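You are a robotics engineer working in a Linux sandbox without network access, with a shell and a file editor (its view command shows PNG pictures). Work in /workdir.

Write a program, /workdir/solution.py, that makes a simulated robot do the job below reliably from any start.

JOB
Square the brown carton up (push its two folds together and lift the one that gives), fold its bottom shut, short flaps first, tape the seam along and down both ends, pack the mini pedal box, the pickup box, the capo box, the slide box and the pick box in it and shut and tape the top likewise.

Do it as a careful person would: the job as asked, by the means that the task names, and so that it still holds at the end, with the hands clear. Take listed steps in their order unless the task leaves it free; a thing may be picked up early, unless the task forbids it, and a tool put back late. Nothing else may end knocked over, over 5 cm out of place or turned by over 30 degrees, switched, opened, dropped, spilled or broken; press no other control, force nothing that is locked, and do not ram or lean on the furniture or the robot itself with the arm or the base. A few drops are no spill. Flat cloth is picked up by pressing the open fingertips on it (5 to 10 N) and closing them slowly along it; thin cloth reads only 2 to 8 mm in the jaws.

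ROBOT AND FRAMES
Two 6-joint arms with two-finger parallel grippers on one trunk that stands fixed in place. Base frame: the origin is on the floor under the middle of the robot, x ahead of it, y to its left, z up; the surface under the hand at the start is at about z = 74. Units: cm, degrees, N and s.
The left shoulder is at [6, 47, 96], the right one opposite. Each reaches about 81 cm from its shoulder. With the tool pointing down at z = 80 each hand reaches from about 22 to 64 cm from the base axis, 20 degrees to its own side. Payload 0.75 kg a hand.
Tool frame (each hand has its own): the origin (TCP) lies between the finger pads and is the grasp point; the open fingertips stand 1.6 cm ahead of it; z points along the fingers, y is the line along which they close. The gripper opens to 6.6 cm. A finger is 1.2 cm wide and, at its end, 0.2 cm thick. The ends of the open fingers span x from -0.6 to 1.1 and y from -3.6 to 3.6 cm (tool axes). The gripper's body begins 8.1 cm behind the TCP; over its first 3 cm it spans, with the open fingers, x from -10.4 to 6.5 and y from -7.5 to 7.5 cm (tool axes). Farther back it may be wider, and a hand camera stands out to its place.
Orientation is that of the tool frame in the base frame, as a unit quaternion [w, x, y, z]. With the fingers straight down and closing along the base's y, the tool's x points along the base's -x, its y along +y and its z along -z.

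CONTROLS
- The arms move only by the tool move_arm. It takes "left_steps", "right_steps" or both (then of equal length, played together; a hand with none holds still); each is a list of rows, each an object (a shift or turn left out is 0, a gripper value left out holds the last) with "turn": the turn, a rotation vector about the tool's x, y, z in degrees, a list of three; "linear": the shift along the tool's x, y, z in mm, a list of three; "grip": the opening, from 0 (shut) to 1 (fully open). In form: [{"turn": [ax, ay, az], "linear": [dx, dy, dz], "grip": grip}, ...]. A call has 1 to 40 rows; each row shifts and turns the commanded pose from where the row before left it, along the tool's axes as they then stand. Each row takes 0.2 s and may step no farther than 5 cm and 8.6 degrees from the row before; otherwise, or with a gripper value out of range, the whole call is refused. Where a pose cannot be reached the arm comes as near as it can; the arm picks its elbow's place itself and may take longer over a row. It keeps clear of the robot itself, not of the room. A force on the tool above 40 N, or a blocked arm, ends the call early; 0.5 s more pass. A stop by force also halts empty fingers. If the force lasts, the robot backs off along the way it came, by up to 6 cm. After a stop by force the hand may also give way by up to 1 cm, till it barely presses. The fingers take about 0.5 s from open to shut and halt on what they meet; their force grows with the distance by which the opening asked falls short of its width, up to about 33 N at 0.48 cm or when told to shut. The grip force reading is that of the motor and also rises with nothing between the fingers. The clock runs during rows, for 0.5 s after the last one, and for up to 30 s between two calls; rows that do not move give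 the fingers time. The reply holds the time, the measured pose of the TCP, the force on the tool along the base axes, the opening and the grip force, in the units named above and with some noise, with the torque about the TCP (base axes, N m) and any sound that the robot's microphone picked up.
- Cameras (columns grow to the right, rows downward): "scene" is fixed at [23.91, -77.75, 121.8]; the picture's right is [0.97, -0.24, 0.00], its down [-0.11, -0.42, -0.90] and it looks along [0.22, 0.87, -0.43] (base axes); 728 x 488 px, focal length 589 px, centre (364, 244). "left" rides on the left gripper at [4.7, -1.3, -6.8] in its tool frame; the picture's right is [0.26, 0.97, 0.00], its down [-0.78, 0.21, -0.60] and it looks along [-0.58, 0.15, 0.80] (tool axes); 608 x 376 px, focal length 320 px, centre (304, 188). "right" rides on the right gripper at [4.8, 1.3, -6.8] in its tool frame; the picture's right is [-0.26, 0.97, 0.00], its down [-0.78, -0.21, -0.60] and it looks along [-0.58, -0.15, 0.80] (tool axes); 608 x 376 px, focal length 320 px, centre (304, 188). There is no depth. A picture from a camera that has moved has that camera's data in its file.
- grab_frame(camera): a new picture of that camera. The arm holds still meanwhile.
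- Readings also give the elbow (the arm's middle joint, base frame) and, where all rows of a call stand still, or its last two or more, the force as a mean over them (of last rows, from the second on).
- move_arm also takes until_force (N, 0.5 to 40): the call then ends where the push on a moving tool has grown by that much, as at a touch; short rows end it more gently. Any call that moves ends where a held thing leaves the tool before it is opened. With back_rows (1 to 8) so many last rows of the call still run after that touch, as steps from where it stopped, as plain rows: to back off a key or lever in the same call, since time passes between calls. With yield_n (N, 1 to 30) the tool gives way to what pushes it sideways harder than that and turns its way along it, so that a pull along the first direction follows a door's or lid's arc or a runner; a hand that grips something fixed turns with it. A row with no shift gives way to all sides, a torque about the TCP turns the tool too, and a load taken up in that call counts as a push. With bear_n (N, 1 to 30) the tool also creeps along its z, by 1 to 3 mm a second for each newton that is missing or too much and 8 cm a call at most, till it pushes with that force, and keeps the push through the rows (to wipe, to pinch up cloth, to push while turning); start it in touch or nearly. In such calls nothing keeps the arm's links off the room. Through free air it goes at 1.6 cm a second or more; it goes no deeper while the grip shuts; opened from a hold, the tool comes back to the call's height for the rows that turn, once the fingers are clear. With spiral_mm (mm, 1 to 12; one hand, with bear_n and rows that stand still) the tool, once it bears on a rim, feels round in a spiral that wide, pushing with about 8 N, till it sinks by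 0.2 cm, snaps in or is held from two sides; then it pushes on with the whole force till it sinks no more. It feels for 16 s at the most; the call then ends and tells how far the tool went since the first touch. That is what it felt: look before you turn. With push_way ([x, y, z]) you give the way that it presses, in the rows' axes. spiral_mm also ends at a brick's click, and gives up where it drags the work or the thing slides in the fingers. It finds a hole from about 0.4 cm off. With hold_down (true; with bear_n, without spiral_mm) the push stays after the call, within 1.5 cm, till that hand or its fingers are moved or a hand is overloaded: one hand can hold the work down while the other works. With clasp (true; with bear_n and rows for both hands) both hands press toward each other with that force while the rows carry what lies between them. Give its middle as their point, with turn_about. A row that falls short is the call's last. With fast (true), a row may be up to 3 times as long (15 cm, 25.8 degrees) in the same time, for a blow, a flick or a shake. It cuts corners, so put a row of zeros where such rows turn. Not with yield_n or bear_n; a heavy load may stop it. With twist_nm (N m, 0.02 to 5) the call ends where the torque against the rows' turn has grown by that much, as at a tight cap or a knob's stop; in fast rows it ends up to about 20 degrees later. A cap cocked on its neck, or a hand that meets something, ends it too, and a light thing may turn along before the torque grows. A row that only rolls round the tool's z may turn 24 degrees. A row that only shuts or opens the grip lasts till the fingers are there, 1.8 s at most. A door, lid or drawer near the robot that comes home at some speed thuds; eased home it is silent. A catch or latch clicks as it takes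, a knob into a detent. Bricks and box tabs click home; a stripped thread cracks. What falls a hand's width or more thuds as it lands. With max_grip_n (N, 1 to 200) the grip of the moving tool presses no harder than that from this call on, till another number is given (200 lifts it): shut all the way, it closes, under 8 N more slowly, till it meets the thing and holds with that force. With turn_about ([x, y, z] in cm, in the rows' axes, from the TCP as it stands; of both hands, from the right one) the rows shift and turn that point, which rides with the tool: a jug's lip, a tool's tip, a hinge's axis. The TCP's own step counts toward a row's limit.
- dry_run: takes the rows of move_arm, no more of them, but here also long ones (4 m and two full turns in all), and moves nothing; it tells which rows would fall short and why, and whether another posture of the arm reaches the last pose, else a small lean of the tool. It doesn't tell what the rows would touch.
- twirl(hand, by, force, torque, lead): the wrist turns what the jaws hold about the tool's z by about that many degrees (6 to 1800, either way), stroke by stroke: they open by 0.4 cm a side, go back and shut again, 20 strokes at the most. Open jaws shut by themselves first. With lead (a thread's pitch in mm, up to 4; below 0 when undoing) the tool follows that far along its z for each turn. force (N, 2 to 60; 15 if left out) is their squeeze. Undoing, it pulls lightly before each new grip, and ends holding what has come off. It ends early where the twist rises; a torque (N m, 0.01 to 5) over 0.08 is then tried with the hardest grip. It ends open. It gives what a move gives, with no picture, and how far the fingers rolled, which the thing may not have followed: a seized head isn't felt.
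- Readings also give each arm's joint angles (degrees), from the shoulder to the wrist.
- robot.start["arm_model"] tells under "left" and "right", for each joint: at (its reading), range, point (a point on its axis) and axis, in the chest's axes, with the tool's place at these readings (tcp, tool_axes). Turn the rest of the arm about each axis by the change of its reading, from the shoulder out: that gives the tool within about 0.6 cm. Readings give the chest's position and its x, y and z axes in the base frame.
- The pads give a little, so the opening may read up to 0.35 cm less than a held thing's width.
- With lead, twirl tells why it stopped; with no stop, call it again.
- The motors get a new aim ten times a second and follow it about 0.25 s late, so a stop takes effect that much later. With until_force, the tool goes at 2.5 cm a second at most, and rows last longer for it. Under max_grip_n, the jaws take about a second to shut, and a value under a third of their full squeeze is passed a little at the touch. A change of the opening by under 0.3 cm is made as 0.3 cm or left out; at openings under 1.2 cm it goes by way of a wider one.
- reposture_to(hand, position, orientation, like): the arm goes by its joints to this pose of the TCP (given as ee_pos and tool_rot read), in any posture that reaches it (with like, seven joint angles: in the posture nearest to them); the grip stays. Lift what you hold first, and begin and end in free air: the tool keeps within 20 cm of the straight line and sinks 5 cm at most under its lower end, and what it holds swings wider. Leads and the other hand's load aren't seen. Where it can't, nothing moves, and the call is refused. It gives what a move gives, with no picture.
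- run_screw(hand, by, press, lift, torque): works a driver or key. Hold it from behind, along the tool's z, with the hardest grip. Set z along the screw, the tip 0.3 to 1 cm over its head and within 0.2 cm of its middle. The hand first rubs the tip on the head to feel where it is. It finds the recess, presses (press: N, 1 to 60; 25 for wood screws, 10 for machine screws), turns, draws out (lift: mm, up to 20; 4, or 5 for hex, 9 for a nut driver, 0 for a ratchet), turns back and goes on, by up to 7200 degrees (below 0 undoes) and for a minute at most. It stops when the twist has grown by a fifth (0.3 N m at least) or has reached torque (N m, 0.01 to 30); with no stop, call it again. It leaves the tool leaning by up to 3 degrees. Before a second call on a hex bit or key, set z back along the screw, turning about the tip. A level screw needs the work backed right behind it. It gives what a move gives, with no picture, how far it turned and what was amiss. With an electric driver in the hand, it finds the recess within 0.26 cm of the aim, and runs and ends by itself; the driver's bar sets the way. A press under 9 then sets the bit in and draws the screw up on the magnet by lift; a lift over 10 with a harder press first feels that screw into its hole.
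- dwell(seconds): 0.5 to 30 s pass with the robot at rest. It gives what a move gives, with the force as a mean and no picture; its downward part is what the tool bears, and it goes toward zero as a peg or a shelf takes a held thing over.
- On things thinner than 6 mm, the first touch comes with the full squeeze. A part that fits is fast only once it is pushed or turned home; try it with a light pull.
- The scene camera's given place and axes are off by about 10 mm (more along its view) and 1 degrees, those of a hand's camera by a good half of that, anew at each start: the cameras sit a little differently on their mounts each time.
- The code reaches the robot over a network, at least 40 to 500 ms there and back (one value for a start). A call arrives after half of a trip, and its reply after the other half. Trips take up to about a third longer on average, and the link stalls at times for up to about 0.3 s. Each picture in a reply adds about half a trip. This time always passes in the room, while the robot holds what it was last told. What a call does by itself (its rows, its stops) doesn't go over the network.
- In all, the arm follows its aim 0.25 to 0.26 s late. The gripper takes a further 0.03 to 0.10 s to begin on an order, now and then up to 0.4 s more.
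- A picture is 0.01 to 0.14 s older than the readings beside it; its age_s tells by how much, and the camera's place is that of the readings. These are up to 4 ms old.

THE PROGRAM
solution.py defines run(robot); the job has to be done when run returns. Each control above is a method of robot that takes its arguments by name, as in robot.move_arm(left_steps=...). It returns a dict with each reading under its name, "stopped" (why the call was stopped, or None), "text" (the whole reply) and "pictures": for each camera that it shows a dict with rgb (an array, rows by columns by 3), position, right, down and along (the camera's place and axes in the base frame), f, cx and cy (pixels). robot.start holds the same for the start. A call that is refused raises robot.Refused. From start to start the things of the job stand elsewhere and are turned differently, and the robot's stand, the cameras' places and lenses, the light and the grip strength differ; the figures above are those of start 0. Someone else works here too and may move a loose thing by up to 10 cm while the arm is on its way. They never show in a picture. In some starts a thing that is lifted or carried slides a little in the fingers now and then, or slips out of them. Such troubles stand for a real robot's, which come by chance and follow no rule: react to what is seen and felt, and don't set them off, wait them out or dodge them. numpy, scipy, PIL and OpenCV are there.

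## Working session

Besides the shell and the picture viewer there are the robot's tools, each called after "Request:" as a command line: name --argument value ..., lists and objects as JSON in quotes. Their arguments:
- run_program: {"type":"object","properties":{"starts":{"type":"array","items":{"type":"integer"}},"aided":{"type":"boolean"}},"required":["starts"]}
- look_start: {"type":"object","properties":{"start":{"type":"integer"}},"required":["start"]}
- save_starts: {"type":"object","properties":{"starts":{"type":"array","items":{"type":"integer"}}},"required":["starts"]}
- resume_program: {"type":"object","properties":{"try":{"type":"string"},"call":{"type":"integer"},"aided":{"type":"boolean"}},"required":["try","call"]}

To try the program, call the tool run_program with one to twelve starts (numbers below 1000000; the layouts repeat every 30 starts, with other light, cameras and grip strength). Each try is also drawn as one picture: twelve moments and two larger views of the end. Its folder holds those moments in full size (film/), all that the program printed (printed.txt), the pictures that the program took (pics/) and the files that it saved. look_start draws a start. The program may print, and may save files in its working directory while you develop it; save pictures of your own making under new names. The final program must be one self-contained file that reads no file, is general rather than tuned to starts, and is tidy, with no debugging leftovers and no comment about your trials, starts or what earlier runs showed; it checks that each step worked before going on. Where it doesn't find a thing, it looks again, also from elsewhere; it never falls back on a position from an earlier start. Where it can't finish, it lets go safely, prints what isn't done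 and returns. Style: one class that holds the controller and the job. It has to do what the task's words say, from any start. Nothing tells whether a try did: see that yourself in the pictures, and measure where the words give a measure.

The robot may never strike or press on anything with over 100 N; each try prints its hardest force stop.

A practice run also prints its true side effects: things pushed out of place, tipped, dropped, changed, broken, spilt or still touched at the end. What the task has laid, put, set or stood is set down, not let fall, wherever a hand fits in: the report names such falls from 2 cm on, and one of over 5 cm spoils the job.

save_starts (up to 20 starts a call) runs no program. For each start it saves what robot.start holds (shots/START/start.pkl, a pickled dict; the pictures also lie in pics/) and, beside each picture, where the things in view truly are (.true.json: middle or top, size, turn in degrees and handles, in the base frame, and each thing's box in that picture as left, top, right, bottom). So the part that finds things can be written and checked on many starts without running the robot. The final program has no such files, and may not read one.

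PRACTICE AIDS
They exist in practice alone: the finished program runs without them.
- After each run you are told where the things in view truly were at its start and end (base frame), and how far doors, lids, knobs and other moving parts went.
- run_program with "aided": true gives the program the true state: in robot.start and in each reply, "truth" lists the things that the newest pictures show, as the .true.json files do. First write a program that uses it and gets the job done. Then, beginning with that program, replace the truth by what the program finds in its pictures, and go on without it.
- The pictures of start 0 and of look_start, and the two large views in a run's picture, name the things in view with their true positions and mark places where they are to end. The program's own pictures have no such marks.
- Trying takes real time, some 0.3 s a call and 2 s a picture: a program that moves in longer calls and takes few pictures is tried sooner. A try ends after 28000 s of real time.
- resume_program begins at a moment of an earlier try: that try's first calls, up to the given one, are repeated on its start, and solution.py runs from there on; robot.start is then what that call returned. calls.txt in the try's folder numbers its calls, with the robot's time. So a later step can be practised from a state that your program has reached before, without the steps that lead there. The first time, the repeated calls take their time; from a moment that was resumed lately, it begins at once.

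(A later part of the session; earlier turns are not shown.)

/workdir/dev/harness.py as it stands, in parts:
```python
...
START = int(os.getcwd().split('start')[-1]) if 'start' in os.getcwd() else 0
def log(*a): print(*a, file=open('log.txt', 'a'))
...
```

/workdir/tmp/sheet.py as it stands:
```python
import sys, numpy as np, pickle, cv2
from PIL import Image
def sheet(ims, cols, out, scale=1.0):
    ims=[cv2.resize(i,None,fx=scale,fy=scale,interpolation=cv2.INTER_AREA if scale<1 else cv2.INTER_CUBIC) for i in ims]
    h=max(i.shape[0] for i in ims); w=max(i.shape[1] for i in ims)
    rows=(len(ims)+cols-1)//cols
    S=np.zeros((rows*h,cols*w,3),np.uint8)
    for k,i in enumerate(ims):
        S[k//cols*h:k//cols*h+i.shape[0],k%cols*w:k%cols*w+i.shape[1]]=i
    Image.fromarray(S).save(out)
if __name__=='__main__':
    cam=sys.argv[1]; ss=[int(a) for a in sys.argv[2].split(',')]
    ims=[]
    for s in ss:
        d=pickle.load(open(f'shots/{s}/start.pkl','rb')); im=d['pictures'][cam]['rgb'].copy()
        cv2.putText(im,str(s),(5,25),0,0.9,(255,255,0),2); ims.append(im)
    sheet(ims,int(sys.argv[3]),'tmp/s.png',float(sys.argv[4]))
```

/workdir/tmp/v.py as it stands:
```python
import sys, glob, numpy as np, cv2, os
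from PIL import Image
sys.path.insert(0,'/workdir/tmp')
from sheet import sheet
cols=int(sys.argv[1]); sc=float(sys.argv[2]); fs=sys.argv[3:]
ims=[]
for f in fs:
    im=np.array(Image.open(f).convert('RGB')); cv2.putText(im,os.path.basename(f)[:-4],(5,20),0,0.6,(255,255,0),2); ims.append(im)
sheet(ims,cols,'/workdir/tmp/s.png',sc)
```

Request:
run_program --starts '[60,42,48,44,33,50]' --aided true

```text
start 60: the program ran to its end; ended at 1248 s after 498 calls; force stops 0; side effects: none; picture: runs/066_start60/film.png
truly, at the start (base frame, cm): brown carton middle [43.8, -6.6, 74.2], turned -98.0 degrees; mini pedal box middle [48.1, 26.8, 76.6], turned -7.0 degrees; brown carton inside top [39.4, -6.0, 82.3], turned -98.0 degrees; pickup box middle [62.0, 25.0, 76.0], turned -7.0 degrees; capo box middle [44.0, 18.0, 75.6], turned -9.0 degrees; slide box middle [54.7, 16.7, 76.0], turned -9.0 degrees; pick box middle [64.4, 15.5, 75.4], turned -6.0 degrees; brown carton back bottom flap middle [32.5, -21.2, 75.1], turned to 0.0 degrees (shut 90.0, open 0.0); brown carton front bottom flap middle [34.8, -5.3, 74.2], turned to 0.0 degrees (shut 90.0, open 0.0); brown carton left bottom flap middle [35.6, -2.4, 74.8], turned to 0.0 degrees (shut 90.0, open 0.0); brown carton back wall middle [41.5, -22.5, 75.1], turned to 178.0 degrees (shut 90.0, open 0.0); brown carton right bottom flap middle [32.4, -24.2, 74.5], turned to -0.0 degrees (shut 90.0, open 0.0); blue order tray middle [54.7, 21.3, 74.6], turned -97.0 degrees; brown carton left wall middle [44.2, -3.7, 74.8], turned to 2.0 degrees (shut 90.0, open 0.0); brown carton right wall middle [41.1, -25.5, 74.5], turned to 2.0 degrees (shut 90.0, open 0.0); brown carton back top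 flap middle [50.6, -23.8, 75.1], turned to 0.0 degrees (shut 90.0, open 0.0)
truly, at the end (base frame, cm): brown carton middle [32.7, -19.9, 79.2], turned 137.0 degrees; brown carton front top flap middle [35.5, -16.9, 84.3], turned to 90.2 degrees (shut 90.0, open 0.0); brown carton left top flap middle [43.5, -18.7, 83.9], turned to 90.0 degrees (shut 90.0, open 0.0); red tape gun middle [43.9, -42.6, 76.9], turned -13.0 degrees; brown carton left wall middle [46.5, -21.5, 79.2], turned to 89.9 degrees (shut 90.0, open 0.0); brown carton back top flap middle [41.1, -10.9, 84.3], turned to 90.3 degrees (shut 90.0, open 0.0); brown carton right top flap middle [33.0, -9.1, 83.9], turned to 90.0 degrees (shut 90.0, open 0.0); brown carton front bottom flap middle [35.5, -16.9, 74.2], turned to 90.0 degrees (shut 90.0, open 0.0); blue order tray middle [54.7, 21.3, 74.6], turned -97.0 degrees; brown carton back wall middle [43.8, -7.9, 79.2], turned to 90.1 degrees (shut 90.0, open 0.0); brown carton right wall middle [30.1, -6.3, 79.2], turned to 89.9 degrees (shut 90.0, open 0.0)
truly, parts that move: brown carton back bottom flap turns from 90 (shut) to 0 (open) degrees: 0 at the start, -5.7 to 91.6 on the way, 90.1 at the end; brown carton front bottom flap turns from 90 (shut) to 0 (open) degrees: 0 at the start, 0 to 91.6 on the way, 90 at the end; brown carton left bottom flap turns from 90 (shut) to 0 (open) degrees: 0 at the start, 0 to 153.7 on the way, 89.7 at the end; brown carton back wall turns from 90 (shut) to 0 (open) degrees: 178 at the start, 45 to 178 on the way, 90.1 at the end; brown carton right bottom flap turns from 90 (shut) to 0 (open) degrees: -0 at the start, -0 to 143.3 on the way, 89.8 at the end; brown carton left wall turns from 90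 (shut) to 0 (open) degrees: 2 at the start, 2 to 135 on the way, 89.9 at the end; brown carton right wall turns from 90 (shut) to 0 (open) degrees: 2 at the start, 2 to 135 on the way, 89.9 at the end; brown carton back top flap turns from 90 (shut) to 0 (open) degrees: 0 at the start, -5.3 to 90.7 on the way, 90.3 at the end
  tape ###############|
While trying to pack the slide box: the slide box seems to have moved.
  tape2 #############  |
  tape2 ###############|
The carton is packed and taped shut.
['home:495'] end 1248 s, real 1242, cpu 121

start 42: the program ran to its end; ended at 666 s after 282 calls; force stops 0; side effects: none; picture: runs/066_start42/film.png
truly, at the start (base frame, cm): brown carton middle [42.4, -23.2, 74.2], turned -91.0 degrees; mini pedal box middle [54.3, 17.9, 76.6], turned -114.0 degrees; brown carton inside top [37.9, -23.1, 82.3], turned -91.0 degrees; pickup box middle [48.6, 5.1, 76.0], turned -114.0 degrees; capo box middle [47.2, 24.4, 75.6], turned -116.0 degrees; slide box middle [42.8, 14.6, 76.0], turned -116.0 degrees; pick box middle [38.7, 5.6, 75.4], turned -113.0 degrees; brown carton left bottom flap middle [33.7, -20.0, 74.8], turned to 0.0 degrees (shut 90.0, open 0.0); brown carton left wall middle [42.5, -20.2, 74.8], turned to 2.0 degrees (shut 90.0, open 0.0); brown carton front bottom flap middle [33.3, -23.0, 74.2], turned to 0.0 degrees (shut 90.0, open 0.0); brown carton left top flap middle [51.2, -20.3, 74.8], turned to 0.0 degrees (shut 90.0, open 0.0); brown carton front top flap middle [51.5, -23.3, 74.2], turned to 0.0 degrees (shut 90.0, open 0.0); blue order tray middle [47.2, 13.2, 74.6], turned 156.0 degrees; brown carton back bottom flap middle [33.0, -39.0, 75.1], turned to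 0.0 degrees (shut 90.0, open 0.0); brown carton back wall middle [42.1, -39.2, 75.1], turned to 178.0 degrees (shut 90.0, open 0.0); brown carton right bottom flap middle [33.3, -42.0, 74.5], turned to -0.0 degrees (shut 90.0, open 0.0)
truly, at the end (base frame, cm): brown carton middle [41.8, -16.8, 87.1], turned 89.0 degrees; brown carton inside top [33.7, -16.7, 91.6], turned 89.0 degrees; pickup box middle [48.6, 5.1, 76.0], turned -114.0 degrees; brown carton left bottom flap middle [33.6, -23.8, 91.7], turned to 92.2 degrees (shut 90.0, open 0.0); brown carton left wall middle [33.5, -27.9, 87.1], turned to 89.9 degrees (shut 90.0, open 0.0); brown carton front bottom flap middle [37.8, -16.8, 92.2], turned to 90.2 degrees (shut 90.0, open 0.0); brown carton back bottom flap middle [29.5, -16.7, 92.2], turned to 89.8 degrees (shut 90.0, open 0.0); brown carton back wall middle [25.5, -16.7, 87.1], turned to 90.1 degrees (shut 90.0, open 0.0); brown carton left top flap middle [33.5, -27.9, 78.4], turned to 0.0 degrees (shut 90.0, open 0.0); brown carton right bottom flap middle [33.7, -9.6, 91.8], turned to 89.9 degrees (shut 90.0, open 0.0); brown carton front top flap middle [41.8, -16.8, 78.0], turned to 1.1 degrees (shut 90.0, open 0.0); brown carton back top flap middle [25.5, -16.7, 78.0], turned to 0.3 degrees (shut 90.0, open 0.0); brown carton right wall middle [33.8, -5.5, 87.1], turned to 89.9 degrees (shut 90.0, open 0.0); carton leaflet middle [68.0, -31.0, 87.3], turned -90.0 degrees; brown carton right top flap middle [33.8, -5.5, 78.4], turned to 0.1 degrees (shut 90.0, open 0.0); blue order tray middle [47.2, 13.2, 74.6], turned 156.0 degrees
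truly, parts that move: brown carton left bottom flap turns from 90 (shut) to 0 (open) degrees: 0 at the start, 0 to 152.2 on the way, 92.2 at the end; brown carton left wall turns from 90 (shut) to 0 (open) degrees: 2 at the start, 2 to 135 on the way, 89.9 at the end; brown carton front bottom flap turns from 90 (shut) to 0 (open) degrees: 0 at the start, 0 to 91 on the way, 90.2 at the end; brown carton left top flap turns from 90 (shut) to 0 (open) degrees: 0 at the start, 0 to 0 on the way, 0 at the end; brown carton front top flap turns from 90 (shut) to 0 (open) degrees: 0 at the start, -0.5 to 1.8 on the way, 1.1 at the end; brown carton back bottom flap turns from 90 (shut) to 0 (open) degrees: 0 at the start, -6 to 90.8 on the way, 89.8 at the end; brown carton back wall turns from 90 (shut) to 0 (open) degrees: 178 at the start, 45 to 178 on the way, 90.1 at the end; brown carton right bottom flap turns from 90 (shut) to 0 (open) degrees: -0 at the start, -0 to 142.7 on the way, 89.9 at the end
While trying to tape the bottom: what the right hand held has slipped out.
  tape ###############|
Giving up, as 9 tries to turn the carton over were in vain. Not done: turn the carton over; pack the pickup box; pack the slide box; pack the mini pedal box; pack the capo box; pack the pick box; raise the long flap again; fold the short top flaps; fold the long top flaps; tape the top; put the tape gun back
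['turn:171'] end 666 s, real 710, cpu 95

start 48: the program ran to its end; ended at 397 s after 89 calls; force stops 0; side effects: none; picture: runs/066_start48/film.png
truly, at the start (base frame, cm): brown carton middle [31.7, -30.6, 74.2], turned -107.0 degrees; mini pedal box middle [41.1, -1.5, 76.6], turned 124.0 degrees; brown carton inside top [27.5, -29.3, 82.3], turned -107.0 degrees; pickup box middle [33.3, 10.1, 76.0], turned 124.0 degrees; capo box middle [50.4, 1.1, 75.6], turned 122.0 degrees; slide box middle [44.4, 10.1, 76.0], turned 122.0 degrees; pick box middle [38.9, 18.3, 75.4], turned 125.0 degrees; brown carton left wall middle [32.6, -27.7, 74.8], turned to 2.0 degrees (shut 90.0, open 0.0); brown carton left top flap middle [41.0, -30.2, 74.8], turned to 0.0 degrees (shut 90.0, open 0.0); brown carton front top flap middle [40.5, -33.2, 74.2], turned to 0.0 degrees (shut 90.0, open 0.0); brown carton left bottom flap middle [24.2, -25.2, 74.8], turned to 0.0 degrees (shut 90.0, open 0.0); brown carton front bottom flap middle [23.0, -28.0, 74.2], turned to 0.0 degrees (shut 90.0, open 0.0); blue order tray middle [40.9, 7.1, 74.6], turned 34.0 degrees; brown carton back wall middle [27.1, -45.9, 75.1], turned to 178.0 degrees (shut 90.0, open 0.0); carton leaflet middle [63.6, -35.1, 87.3], turned -92.0 degrees; brown carton back top flap middle [35.8, -48.5, 75.1], turned to 0.0 degrees (shut 90.0, open 0.0)
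truly, at the end (base frame, cm): brown carton middle [29.8, -23.9, 87.1], turned -30.0 degrees; mini pedal box middle [41.1, -1.5, 76.6], turned 124.0 degrees; brown carton inside top [33.8, -17.2, 92.2], turned -30.0 degrees; pickup box middle [33.3, 10.1, 76.0], turned 124.0 degrees; capo box middle [50.4, 1.2, 75.6], turned 122.0 degrees; slide box middle [44.4, 10.1, 76.0], turned 122.0 degrees; pick box middle [38.9, 18.3, 75.4], turned 125.0 degrees; brown carton front bottom flap middle [29.5, -24.5, 96.2], turned to 0.0 degrees (shut 90.0, open 0.0); brown carton right bottom flap middle [43.4, -23.1, 96.4], turned to 0.0 degrees (shut 90.0, open 0.0); brown carton right wall middle [43.7, -22.6, 87.7], turned to 89.2 degrees (shut 90.0, open 0.0); brown carton back bottom flap middle [38.0, -10.4, 97.4], turned to -1.4 degrees (shut 90.0, open 0.0); brown carton left bottom flap middle [24.1, -11.8, 96.4], turned to 0.0 degrees (shut 90.0, open 0.0); brown carton front top flap middle [30.2, -23.3, 78.0], turned to 1.1 degrees (shut 90.0, open 0.0); brown carton right top flap middle [44.0, -22.0, 79.0], turned to -0.0 degrees (shut 90.0, open 0.0); brown carton back wall middle [38.2, -9.9, 88.3], turned to 90.7 degrees (shut 90.0, open 0.0); brown carton left wall middle [24.4, -11.2, 87.7], turned to 89.2 degrees (shut 90.0, open 0.0)
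truly, parts that move: brown carton left wall turns from 90 (shut) to 0 (open) degrees: 2 at the start, 2 to 135.1 on the way, 89.2 at the end; brown carton left top flap turns from 90 (shut) to 0 (open) degrees: 0 at the start, 0 to 0 on the way, 0 at the end; brown carton front top flap turns from 90 (shut) to 0 (open) degrees: 0 at the start, 0 to 1.1 on the way, 1.1 at the end; brown carton left bottom flap turns from 90 (shut) to 0 (open) degrees: 0 at the start, 0 to 0 on the way, 0 at the end; brown carton front bottom flap turns from 90 (shut) to 0 (open) degrees: 0 at the start, 0 to 0.4 on the way, 0 at the end; brown carton back wall turns from 90 (shut) to 0 (open) degrees: 178 at the start, 45 to 178 on the way, 90.7 at the end; brown carton back top flap turns from 90 (shut) to 0 (open) degrees: 0 at the start, 0 to 0.8 on the way, 0.8 at the end; brown carton back bottom flap turns from 90 (shut) to 0 (open) degrees: 0 at the start, -5.9 to 0 on the way, -1.4 at the end
Giving up, as the carton is not to be found. Not done: stand the carton up; fold the short bottom flaps; fold the long bottom flaps; tape the bottom; turn the carton over; pack the pickup box; pack the slide box; pack the mini pedal box; pack the capo box; pack the pick box; raise the long flap again; fold the short top flaps; fold the long top flaps; tape the top; put the tape gun back
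['stand:59'] end 396 s, real 558, cpu 199

start 44: the program ran to its end; ended at 1212 s after 464 calls; force stops 0; side effects: none; picture: runs/066_start44/film.png
truly, at the start (base frame, cm): brown carton middle [45.0, -19.0, 74.2], turned -90.0 degrees; mini pedal box middle [64.8, 24.6, 76.6], turned -134.0 degrees; brown carton inside top [40.5, -19.0, 82.3], turned -90.0 degrees; pickup box middle [55.1, 14.5, 76.0], turned -134.0 degrees; capo box middle [60.3, 33.1, 75.6], turned -136.0 degrees; slide box middle [52.8, 25.4, 76.0], turned -136.0 degrees; pick box middle [46.0, 18.4, 75.4], turned -133.0 degrees; brown carton left bottom flap middle [36.3, -16.0, 74.8], turned to 0.0 degrees (shut 90.0, open 0.0); brown carton front bottom flap middle [35.9, -19.0, 74.2], turned to 0.0 degrees (shut 90.0, open 0.0); brown carton left wall middle [45.0, -16.0, 74.8], turned to 2.0 degrees (shut 90.0, open 0.0); brown carton left top flap middle [53.7, -16.0, 74.8], turned to 0.0 degrees (shut 90.0, open 0.0); brown carton back bottom flap middle [35.9, -35.0, 75.1], turned to 0.0 degrees (shut 90.0, open 0.0); brown carton front top flap middle [54.1, -19.0, 74.2], turned to 0.0 degrees (shut 90.0, open 0.0); brown carton back wall middle [45.0, -35.0, 75.1], turned to 178.0 degrees (shut 90.0, open 0.0); brown carton right bottom flap middle [36.3, -38.0, 74.5], turned to -0.0 degrees (shut 90.0, open 0.0); brown carton right wall middle [45.0, -38.0, 74.5], turned to 2.0 degrees (shut 90.0, open 0.0)
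truly, at the end (base frame, cm): brown carton middle [38.4, -34.4, 79.2], turned -167.0 degrees; mini pedal box middle [36.9, -28.6, 76.6], turned 103.0 degrees; pickup box middle [43.2, -27.5, 76.3], turned 104.0 degrees; capo box middle [37.1, -28.2, 80.0], turned 103.0 degrees; pick box middle [45.9, 18.4, 75.4], turned -133.0 degrees; brown carton front top flap middle [39.0, -37.0, 87.4], turned to -40.8 degrees (shut 90.0, open 0.0); brown carton right top flap middle [25.7, -28.9, 88.0], turned to -0.0 degrees (shut 90.0, open 0.0); brown carton left top flap middle [47.5, -23.9, 88.0], turned to -0.0 degrees (shut 90.0, open 0.0); brown carton back top flap middle [34.8, -18.5, 88.4], turned to 1.3 degrees (shut 90.0, open 0.0); brown carton right wall middle [25.7, -28.9, 79.2], turned to 90.3 degrees (shut 90.0, open 0.0); brown carton left wall middle [47.5, -23.9, 79.2], turned to 90.3 degrees (shut 90.0, open 0.0); brown carton front bottom flap middle [37.5, -30.4, 74.2], turned to 90.2 degrees (shut 90.0, open 0.0); brown carton back wall middle [34.8, -18.4, 79.2], turned to 89.7 degrees (shut 90.0, open 0.0); brown carton left bottom flap middle [43.5, -24.8, 74.6], turned to 89.9 degrees (shut 90.0, open 0.0); brown carton back bottom flap middle [35.7, -22.4, 74.2], turned to 90.0 degrees (shut 90.0, open 0.0); blue order tray middle [56.5, 22.6, 74.6], turned 136.0 degrees
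truly, parts that move: brown carton left bottom flap turns from 90 (shut) to 0 (open) degrees: 0 at the start, 0 to 153.7 on the way, 89.9 at the end; brown carton front bottom flap turns from 90 (shut) to 0 (open) degrees: 0 at the start, 0 to 91.3 on the way, 90.2 at the end; brown carton left wall turns from 90 (shut) to 0 (open) degrees: 2 at the start, 2 to 135 on the way, 90.3 at the end; brown carton left top flap turns from 90 (shut) to 0 (open) degrees: 0 at the start, 0 to 0 on the way, -0 at the end; brown carton back bottom flap turns from 90 (shut) to 0 (open) degrees: 0 at the start, -6.2 to 91.4 on the way, 90 at the end; brown carton front top flap turns from 90 (shut) to 0 (open) degrees: 0 at the start, -85.9 to 2.5 on the way, -40.8 at the end; brown carton back wall turns from 90 (shut) to 0 (open) degrees: 178 at the start, 45 to 178 on the way, 89.7 at the end; brown carton right bottom flap turns from 90 (shut) to 0 (open) degrees: -0 at the start, -0 to 142.1 on the way, 89.9 at the end
  tape ###############|
While trying to pack the slide box: the slide box seems to have moved.
While trying to pack the slide box: what the right hand held has slipped out.
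While trying to pack the pick box: the pick box seems to have moved.
While trying to pack the pick box: the pick box seems to have moved.
While trying to pack the pick box: the pick box seems to have moved.
While trying to pack the pick box: the pick box seems to have moved.
While trying to pack the pick box: the pick box seems to have moved.
While trying to pack the pick box: the pick box seems to have moved.
While trying to pack the pick box: the pick box seems to have moved.
While trying to pack the pick box: the pick box seems to have moved.
While trying to pack the pick box: the pick box seems to have moved.
Giving up, as 9 tries to pack the pick box were in vain. Not done: pack the pick box; raise the long flap again; fold the short top flaps; fold the long top flaps; tape the top; put the tape gun back
['pick:362'] end 1212 s, real 1149, cpu 139

start 33: the program ran to its end; ended at 1254 s after 518 calls; force stops 0; side effects: none; picture: runs/066_start33/film.png
truly, at the start (base frame, cm): brown carton middle [46.4, -13.5, 74.2], turned -95.0 degrees; mini pedal box middle [57.1, 21.0, 76.6], turned -179.0 degrees; brown carton inside top [42.0, -13.1, 82.3], turned -95.0 degrees; pickup box middle [43.1, 20.8, 76.0], turned -179.0 degrees; capo box middle [59.9, 30.3, 75.6], turned 179.0 degrees; slide box middle [49.1, 30.1, 76.0], turned 179.0 degrees; pick box middle [39.3, 29.9, 75.4], turned -178.0 degrees; blue order tray middle [49.8, 25.5, 74.6], turned 91.0 degrees; brown carton left bottom flap middle [38.0, -9.8, 74.8], turned to 0.0 degrees (shut 90.0, open 0.0); brown carton front bottom flap middle [37.3, -12.7, 74.2], turned to 0.0 degrees (shut 90.0, open 0.0); brown carton left wall middle [46.7, -10.5, 74.8], turned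 to 2.0 degrees (shut 90.0, open 0.0); brown carton back bottom flap middle [35.9, -28.6, 75.1], turned to 0.0 degrees (shut 90.0, open 0.0); brown carton back wall middle [45.0, -29.5, 75.1], turned to 178.0 degrees (shut 90.0, open 0.0); brown carton left top flap middle [55.4, -11.3, 74.8], turned to 0.0 degrees (shut 90.0, open 0.0); brown carton front top flap middle [55.5, -14.3, 74.2], turned to 0.0 degrees (shut 90.0, open 0.0)
truly, at the end (base frame, cm): brown carton middle [33.1, -19.6, 79.2], turned 140.0 degrees; brown carton front top flap middle [35.7, -16.4, 84.3], turned to 90.2 degrees (shut 90.0, open 0.0); brown carton left top flap middle [43.9, -17.9, 83.9], turned to 90.0 degrees (shut 90.0, open 0.0); brown carton left wall middle [47.0, -20.6, 79.2], turned to 90.4 degrees (shut 90.0, open 0.0); red tape gun middle [47.2, -47.8, 76.9], turned -15.0 degrees; brown carton back top flap middle [41.1, -10.2, 84.3], turned to 90.3 degrees (shut 90.0, open 0.0); brown carton right top flap middle [33.0, -8.8, 83.9], turned to 90.0 degrees (shut 90.0, open 0.0); blue order tray middle [49.8, 25.5, 74.6], turned 91.0 degrees; brown carton right wall middle [29.9, -6.1, 79.2], turned to 90.4 degrees (shut 90.0, open 0.0); brown carton back wall middle [43.7, -7.1, 79.2], turned to 89.6 degrees (shut 90.0, open 0.0)
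truly, parts that move: brown carton left bottom flap turns from 90 (shut) to 0 (open) degrees: 0 at the start, 0 to 150.7 on the way, 89.7 at the end; brown carton front bottom flap turns from 90 (shut) to 0 (open) degrees: 0 at the start, 0 to 90.4 on the way, 90.1 at the end; brown carton left wall turns from 90 (shut) to 0 (open) degrees: 2 at the start, 2 to 135 on the way, 90.4 at the end; brown carton back bottom flap turns from 90 (shut) to 0 (open) degrees: 0 at the start, -6 to 90.5 on the way, 90.1 at the end; brown carton back wall turns from 90 (shut) to 0 (open) degrees: 178 at the start, 45 to 178 on the way, 89.6 at the end; brown carton left top flap turns from 90 (shut) to 0 (open) degrees: 0 at the start, 0 to 136.8 on the way, 90 at the end; brown carton front top flap turns from 90 (shut) to 0 (open) degrees: 0 at the start, -83.7 to 90.8 on the way, 90.2 at the end; brown carton back top flap turns from 90 (shut) to 0 (open) degrees: 0 at the start, -5.4 to 90.9 on the way, 90.3 at the end
While trying to stand the carton up: the carton seems to have moved.
  tape ###############|
While trying to pack the slide box: the slide box seems to have moved.
While trying to pack the capo box: the capo box is not between the fingers.
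  tape2 ###########..##|
  tape2 ###############|
The carton is packed and taped shut.
['home:515'] end 1254 s, real 1190, cpu 126

start 50: the program ran to its end; ended at 1215 s after 505 calls; force stops 0; side effects: none; picture: runs/066_start50/film.png
truly, at the start (base frame, cm): mini pedal box middle [37.7, 13.5, 76.6], turned 98.0 degrees; brown carton inside top [32.1, -13.9, 82.3], turned -88.0 degrees; pickup box middle [35.8, 27.4, 76.0], turned 98.0 degrees; capo box middle [47.2, 11.8, 75.6], turned 96.0 degrees; slide box middle [45.7, 22.5, 76.0], turned 96.0 degrees; pick box middle [44.4, 32.2, 75.4], turned 99.0 degrees; brown carton left wall middle [36.4, -10.8, 74.8], turned to 2.0 degrees (shut 90.0, open 0.0); brown carton left bottom flap middle [27.7, -11.1, 74.8], turned to 0.0 degrees (shut 90.0, open 0.0); brown carton front bottom flap middle [27.4, -14.1, 74.2], turned to 0.0 degrees (shut 90.0, open 0.0); blue order tray middle [41.3, 21.3, 74.6], turned 8.0 degrees; brown carton left top flap middle [45.1, -10.4, 74.8], turned to 0.0 degrees (shut 90.0, open 0.0); brown carton front top flap middle [45.6, -13.4, 74.2], turned to 0.0 degrees (shut 90.0, open 0.0); brown carton back wall middle [37.1, -29.7, 75.1], turned to 178.0 degrees (shut 90.0, open 0.0); brown carton back bottom flap middle [28.0, -30.1, 75.1], turned to 0.0 degrees (shut 90.0, open 0.0); brown carton back top flap middle [46.2, -29.4, 75.1], turned to 0.0 degrees (shut 90.0, open 0.0); brown carton right wall middle [37.2, -32.8, 74.5], turned to 2.0 degrees (shut 90.0, open 0.0)
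truly, at the end (base frame, cm): brown carton middle [33.2, -19.6, 79.2], turned 137.0 degrees; brown carton front top flap middle [35.9, -16.6, 84.3], turned to 90.2 degrees (shut 90.0, open 0.0); brown carton left top flap middle [43.9, -18.4, 83.9], turned to 90.0 degrees (shut 90.0, open 0.0); red tape gun middle [44.9, -46.1, 76.9], turned 13.0 degrees; brown carton left wall middle [46.9, -21.1, 79.2], turned to 89.7 degrees (shut 90.0, open 0.0); brown carton back top flap middle [41.5, -10.5, 84.3], turned to 90.3 degrees (shut 90.0, open 0.0); brown carton right top flap middle [33.5, -8.7, 83.9], turned to 90.0 degrees (shut 90.0, open 0.0); blue order tray middle [41.3, 21.3, 74.6], turned 8.0 degrees; brown carton front bottom flap middle [35.9, -16.6, 74.2], turned to 90.0 degrees (shut 90.0, open 0.0); brown carton back wall middle [44.2, -7.5, 79.2], turned to 90.3 degrees (shut 90.0, open 0.0); brown carton right wall middle [30.5, -5.9, 79.2], turned to 89.7 degrees (shut 90.0, open 0.0)
truly, parts that move: brown carton left wall turns from 90 (shut) to 0 (open) degrees: 2 at the start, 2 to 135 on the way, 89.7 at the end; brown carton left bottom flap turns from 90 (shut) to 0 (open) degrees: 0 at the start, 0 to 152.2 on the way, 89.7 at the end; brown carton front bottom flap turns from 90 (shut) to 0 (open) degrees: 0 at the start, 0 to 92.3 on the way, 90 at the end; brown carton left top flap turns from 90 (shut) to 0 (open) degrees: 0 at the start, 0 to 136.8 on the way, 90 at the end; brown carton front top flap turns from 90 (shut) to 0 (open) degrees: 0 at the start, -82.6 to 90.8 on the way, 90.2 at the end; brown carton back wall turns from 90 (shut) to 0 (open) degrees: 178 at the start, 45 to 178 on the way, 90.3 at the end; brown carton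 back bottom flap turns from 90 (shut) to 0 (open) degrees: 0 at the start, -5.8 to 92.3 on the way, 90.1 at the end; brown carton back top flap turns from 90 (shut) to 0 (open) degrees: 0 at the start, -6.3 to 90.9 on the way, 90.3 at the end
  tape ###############|
While trying to pack the slide box: the slide box seems to have moved.
  tape2  ##############|
  tape2  ##############|
  tape2 ###############|
The carton is packed and taped shut.
['home:502'] end 1215 s, real 1241, cpu 124
```

View /workdir/runs/066_start60/film.png

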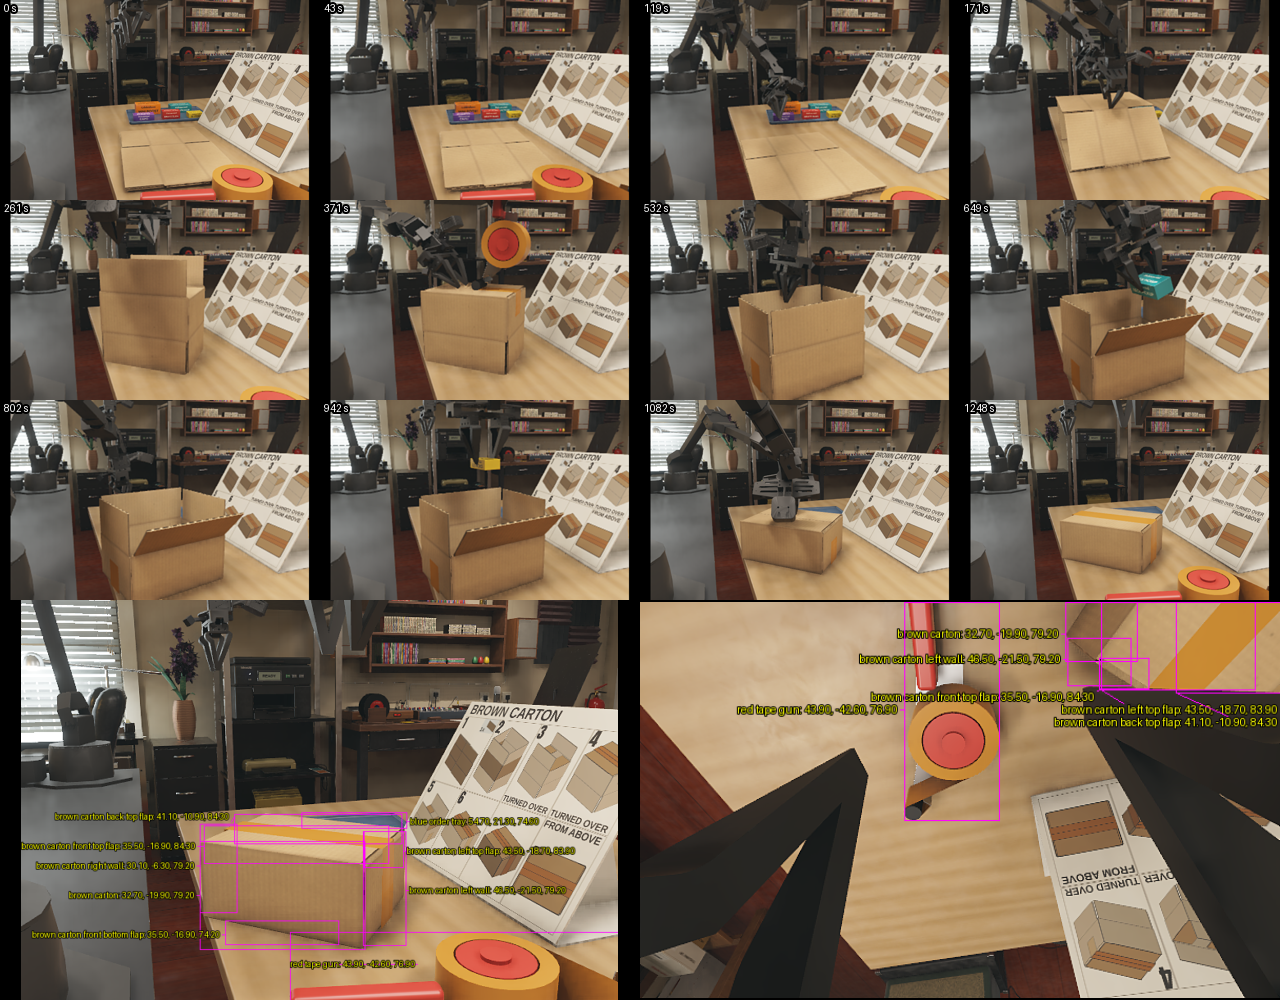

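```bash
cd /workdir && rm -rf tmp/src_066 && cp -r src tmp/src_066 && cat > lg.sh <<'EOF'
#!/bin/bash
# ./lg.sh RUN START 'regex' : compact logs
sed -e 's/U\[0, 0, 0, 0\] //g; s/L\[0, 0, 0, 0\]//g; s/L\[90, 90, 90, 90\]/L90/g; s/up-\?0.00 //g; s/up-\?1.00 //g; s/, /,/g; s/-0\.0\([],)]\)/0\1/g; s/\.0\([],) ]\)/\1/g; s/^ *//; s/  */ /g' /workdir/runs/${1}_start$2/log.txt | grep -E "${3:-.}" | uniq
EOF
./lg.sh 066 48 'stand|WITH' | cut -c1-190 | head -14; ./lg.sh 066 42 'tape (gun|grip|WITH|laid)|STOP|turn' | cut -c1-170 | head -30
```

```text
62 stand check [158 177 130 143] [1127 1151 1463 1239] [0 0 1 1] (0.6,0.4,0,0) 
64 stand gripped the flap 0.31 e [-0.2,-0.2,-0.2] [0.1,-0.1,0.2] F [6,-3,1] [0,1,6] 
66 stand stood 0.24 e [-0.3,-0.1,-0.2] [-0.3,0.1,1.4] F [3,-2,0] [7,12,16] (34,-16.8,87.8,-30) sh89 U[0,0,-2,0] L[0,0,1,0] 
72 stand see (34.5,-16,87.1,-30) sh93 U[-7,0,-53,-7] like 0.13 TRUE (34,-16.9,87.7,-30) sh89 U[0,0,-1,0] L[0,0,1,0] 
72 stand see (34.5,-15.9,87.1,-30) sh93 U[-8,0,-55,-7] like 0.13 TRUE (34,-16.9,87.7,-30) sh89 U[0,0,-1,0] L[0,0,1,0] 
72 stand see (31.3,-10.1,82.3,-120) sh85 like 0.13 TRUE (34,-16.9,87.7,-30) sh89 U[0,0,-1,0] L[0,0,1,0] 
74 stand see (34.9,-17.4,87.1,-30) sh86 U[0,-2,5,0] like 0.13 TRUE (34,-16.9,87.7,-30) sh89 U[0,0,-1,0] L[0,0,1,0] 
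74 stand see (34.5,-17.3,87.1,-29) sh84 U[0,-1,5,2] like 0.13 TRUE (34,-16.9,87.7,-30) sh89 U[0,0,-1,0] L[0,0,1,0] 
74 stand see (31.4,-10.2,82.3,-120) sh85 like 0.10 TRUE (34,-16.9,87.7,-30) sh89 U[0,0,-1,0] L[0,0,1,0] 
76 stand see (34.6,-17.3,87.1,-30) sh87 U[0,-12,4,0] like 0.13 TRUE (34,-16.9,87.7,-30) sh89 U[0,0,-1,0] L[1,0,1,0] 
76 stand see (34.3,-16.4,87.1,-30) sh90 U[-4,0,81,0] like 0.16 TRUE (34,-16.9,87.7,-30) sh89 U[0,0,-1,0] L[1,0,1,0] 
76 stand see (37.1,-11.7,82.4,-30) sh91 like 0.09 TRUE (34,-16.9,87.7,-30) sh89 U[0,0,-1,0] L[1,0,1,0] 
78 stand see (34.5,-17.2,87.1,-30) sh88 U[0,3,6,0] like 0.13 TRUE (34,-16.9,87.7,-30) sh89 U[0,0,-1,0] L[1,0,1,0] 
78 stand see (34.5,-17.2,87.1,-30) sh88 U[0,3,6,1] like 0.13 TRUE (34,-16.9,87.7,-30) sh89 U[0,0,-1,0] L[1,0,1,0] 
117 tape gun (41,-67.1,76.9,1) (-0.3,-0.2,0,0) 
121 tape gripped the handle 2.17 e [-0.5,0.2,0.3] [-0.1,-0.1,0] F [5,-7,3] [-7,6,4] 
129 tape grip [-5.8 -1.6 -0.2] phi53.6 [-5.8 -1.8 -0.2] phi54.5 2.17 
STOP 161 stopped in row 38 (right hand): the held thing left the tool; the commanded pose is now the measured one
161 tape WITHDRAW <run_path>.Trouble: what the right hand held has slipped out
174 turn check [753 753 541 508] [2505 2505 2738 2358] [0 0 1 1] (-0.3,-0.1,0,-0) 
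176 turn clasped e [-0.8,-0.2,-0.3] [0.9,-0.9,-0.2] F [-12,22,-1] [29,3,-1] 
177 turn half e [-0.1,0.3,-0.6] [0.6,-0.6,-0.2] F [3,-8,-2] [16,-4,-5] 
178 turn carried e [0.9,0.5,-0.1] [0.3,-0.2,-0.2] F [-4,14,4] [-7,-7,4] (32.1,-14.3,87.3,-88) sh90 U[90,93,90,93] L[0,0,1,0] 
183 turn see (31.8,-14.4,87.1,-88) sh90 U[90,90,90,90] like 0.26 TRUE (32.2,-14.3,87.2,-88) sh90 U[90,93,90,93] L[0,0,1,0] 
186 turn check [542 542 418 369] [1664 1664 1831 1540] [0 0 1 1] (-0.4,-0.1,0,-0) 
188 turn clasped e [0.4,0.1,0.2] [0.2,-0.4,0.2] F [-8,21,5] [6,-11,0] 
189 turn half e [0.5,0.2,0.2] [0.3,-0.3,0.2] F [-6,17,5] [-6,-6,9] 
190 turn carried e [0.6,0.1,0.2] [0.4,-0.3,0.2] F [-4,16,5] [-5,-8,6] (32.6,-16.4,87.2,-88) sh90 U[90,92,90,92] 
195 turn see (32.2,-16.6,87.1,-88) sh90 U[90,90,90,90] like 0.26 TRUE (32.5,-16.4,87.1,-88) sh90 U[90,92,90,92] L[0,0,1,0] 
198 turn check [540 540 540 387] [1630 1630 1630 1462] [0 0 0 1] (-0.3,-0.1,0,0) 
200 turn clasped e [0.4,0.3,-0.1] [0.3,-0.2,0.2] F [-6,15,6] [6,-7,-3] 
201 turn half e [0.4,0.3,-0.1] [0.3,-0.2,0.1] F [-5,15,6] [5,-8,-2] 
202 turn carried e [0.5,0.2,0] [0.3,-0.2,0.1] F [-4,13,5] [4,-8,-2] (32.7,-16.4,87.1,-88) sh90 U[90,92,90,91] 
207 turn see (32.3,-16.6,87.1,-89) sh90 U[90,90,90,90] like 0.25 TRUE (32.6,-16.4,87.1,-88) sh90 U[90,92,90,91] L[0,0,1,0] 
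210 turn check [531 531 429 350] [1607 1607 1785 1381] [0 0 1 1] (-0.3,-0.2,0,-1) 
212 turn clasped e [0.4,0.2,-0.1] [0.3,-0.3,0.2] F [-6,17,6] [2,-10,0] 
213 turn half e [0.5,0.2,-0.1] [0.4,-0.3,0.2] F [-5,16,7] [2,-11,0] 
214 turn carried e [0.5,0.2,-0.1] [0.4,-0.3,0.2] F [-4,16,5] [1,-12,1] (32.8,-16.5,87.1,-89) sh90 U[90,92,90,91] 
219 turn see (32.5,-16.6,87.1,-89) sh90 U[90,90,90,90] like 0.26 TRUE (32.8,-16.5,87.1,-89) sh90 U[90,92,90,90] L[0,0,1,0] 
222 turn check [514 514 355 434] [1563 1563 1536 1807] [0 0 1 1] (-0.3,0,0,-1) 
224 turn clasped e [0.4,0.2,-0.2] [0.3,-0.4,0.1] F [-7,16,5] [4,-8,0] 
225 turn half e [0.5,0.1,-0.2] [0.3,-0.4,0.1] F [-5,14,5] [2,-8,1] 
226 turn carried e [0.6,0.1,-0.2] [0.3,-0.4,0.1] F [-4,13,4] [2,-8,2] (33,-16.5,87.1,-89) sh90 U[90,92,90,90] 
231 turn see (32.6,-16.7,87.1,-89) sh90 U[90,90,90,90] like 0.26 TRUE (32.9,-16.5,87.1,-89) sh90 U[90,92,90,90] L[0,0,1,0] 
```

```bash
cd /workdir && for s in 60 42 48 44 33 50; do ./lg.sh 066 $s '^table' | sed 's/np.float64//g; s/namespace//'; done; for s in 60 44 33 50; do echo == $s; ./lg.sh 066 $s 'close|WITH|STOP|gripped the (c|s|p|m)' | sed 's/ e \[.*//; s/ the / /; s/ box//' | cut -c1-100; done | head -120 > tmp/o1.txt; grep -c . tmp/o1.txt; grep -E "==|False|WITH|STOP" tmp/o1.txt; python3 tmp/v.py 2 1 runs/066_start42/film/1[01]*.png
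```

```text
table (near=(24.3),right=(-79.65)) leaflet (61.3,-13.3,74,1) (61.9,-13.4,74,0) tray (54,21.6,74,173) (54.7,21.3,74,-7)
table (near=(19.9),right=(-95.05)) leaflet (57.6,-31.1,74,-0) (58.4,-31,74,0) tray (47.1,13.2,74,66) (47.2,13.2,74,-114)
table (near=(15),right=(-100)) leaflet (54.7,-34.2,74,-0) (54,-34.8,74,-2) tray (41.3,7.9,74,-56) (40.9,7.1,74,124)
table (near=(24.3),right=(-84.6)) leaflet (62.7,-20.7,74,1) (63.4,-21,74,0) tray (55.6,22.9,74,46) (56.5,22.6,74,-134)
table (near=(24.7),right=(-80.75)) leaflet (61.8,-15.1,74,5) (62,-13.9,74,6) tray (50.4,24.7,74,0) (49.8,25.5,74,-179)
table (near=(24.9),right=(-79.65)) leaflet (63.7,-20.3,74,6) (63.6,-20.5,74,6) tray (41,21.5,74,98) (41.3,21.3,74,98)
118
== 60
271 slide close slide False T(33.4,-0.6,75.6,180) t0 
271 slide WITHDRAW <run_path>.Trouble: slide seems to have moved
495 home WITHDRAW NoneType: None
== 44
265 slide close slide False T(34,-0.5,75.6,178) t0 
265 slide WITHDRAW <run_path>.Trouble: slide seems to have moved
STOP 279 stopped in row 5 (right hand): held thing left the tool; the commanded pose is now the meas
279 slide WITHDRAW <run_path>.Trouble: what right hand held has slipped out
365 pick close pick False T(45.9,18.4,75.4,-133) t0 
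365 pick WITHDRAW <run_path>.Trouble: pick seems to have moved
376 pick close pick False T(45.9,18.4,75.4,-133) t0 
376 pick WITHDRAW <run_path>.Trouble: pick seems to have moved
387 pick close pick False T(45.9,18.4,75.4,-133) t0 
387 pick WITHDRAW <run_path>.Trouble: pick seems to have moved
398 pick close pick False T(45.9,18.4,75.4,-133) t0 
398 pick WITHDRAW <run_path>.Trouble: pick seems to have moved
409 pick close pick False T(45.9,18.4,75.4,-133) t0 
409 pick WITHDRAW <run_path>.Trouble: pick seems to have moved
420 pick close pick False T(45.9,18.4,75.4,-133) t0 
420 pick WITHDRAW <run_path>.Trouble: pick seems to have moved
431 pick close pick False T(45.9,18.4,75.4,-133) t0 
431 pick WITHDRAW <run_path>.Trouble: pick seems to have moved
442 pick close pick False T(45.9,18.4,75.4,-133) t0 
442 pick WITHDRAW <run_path>.Trouble: pick seems to have moved
453 pick close pick False T(45.9,18.4,75.4,-133) t0 
453 pick WITHDRAW <run_path>.Trouble: pick seems to have moved
461 pick WITHDRAW NoneType: None
== 33
71 stand WITHDRAW <run_path>.Trouble: carton seems to have moved
283 slide close slide False T(32.9,0,75.6,0) t0 
283 slide WITHDRAW <run_path>.Trouble: slide seems to have moved
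353 capo WITHDRAW <run_path>.Trouble: capo is not between the fingers
515 home WITHDRAW NoneType: None
== 50
274 slide close slide False T(31.6,-3.6,75.6,-1) t0 
274 slide WITHDRAW <run_path>.Trouble: slide seems to have moved
502 home WITHDRAW NoneType: None
```

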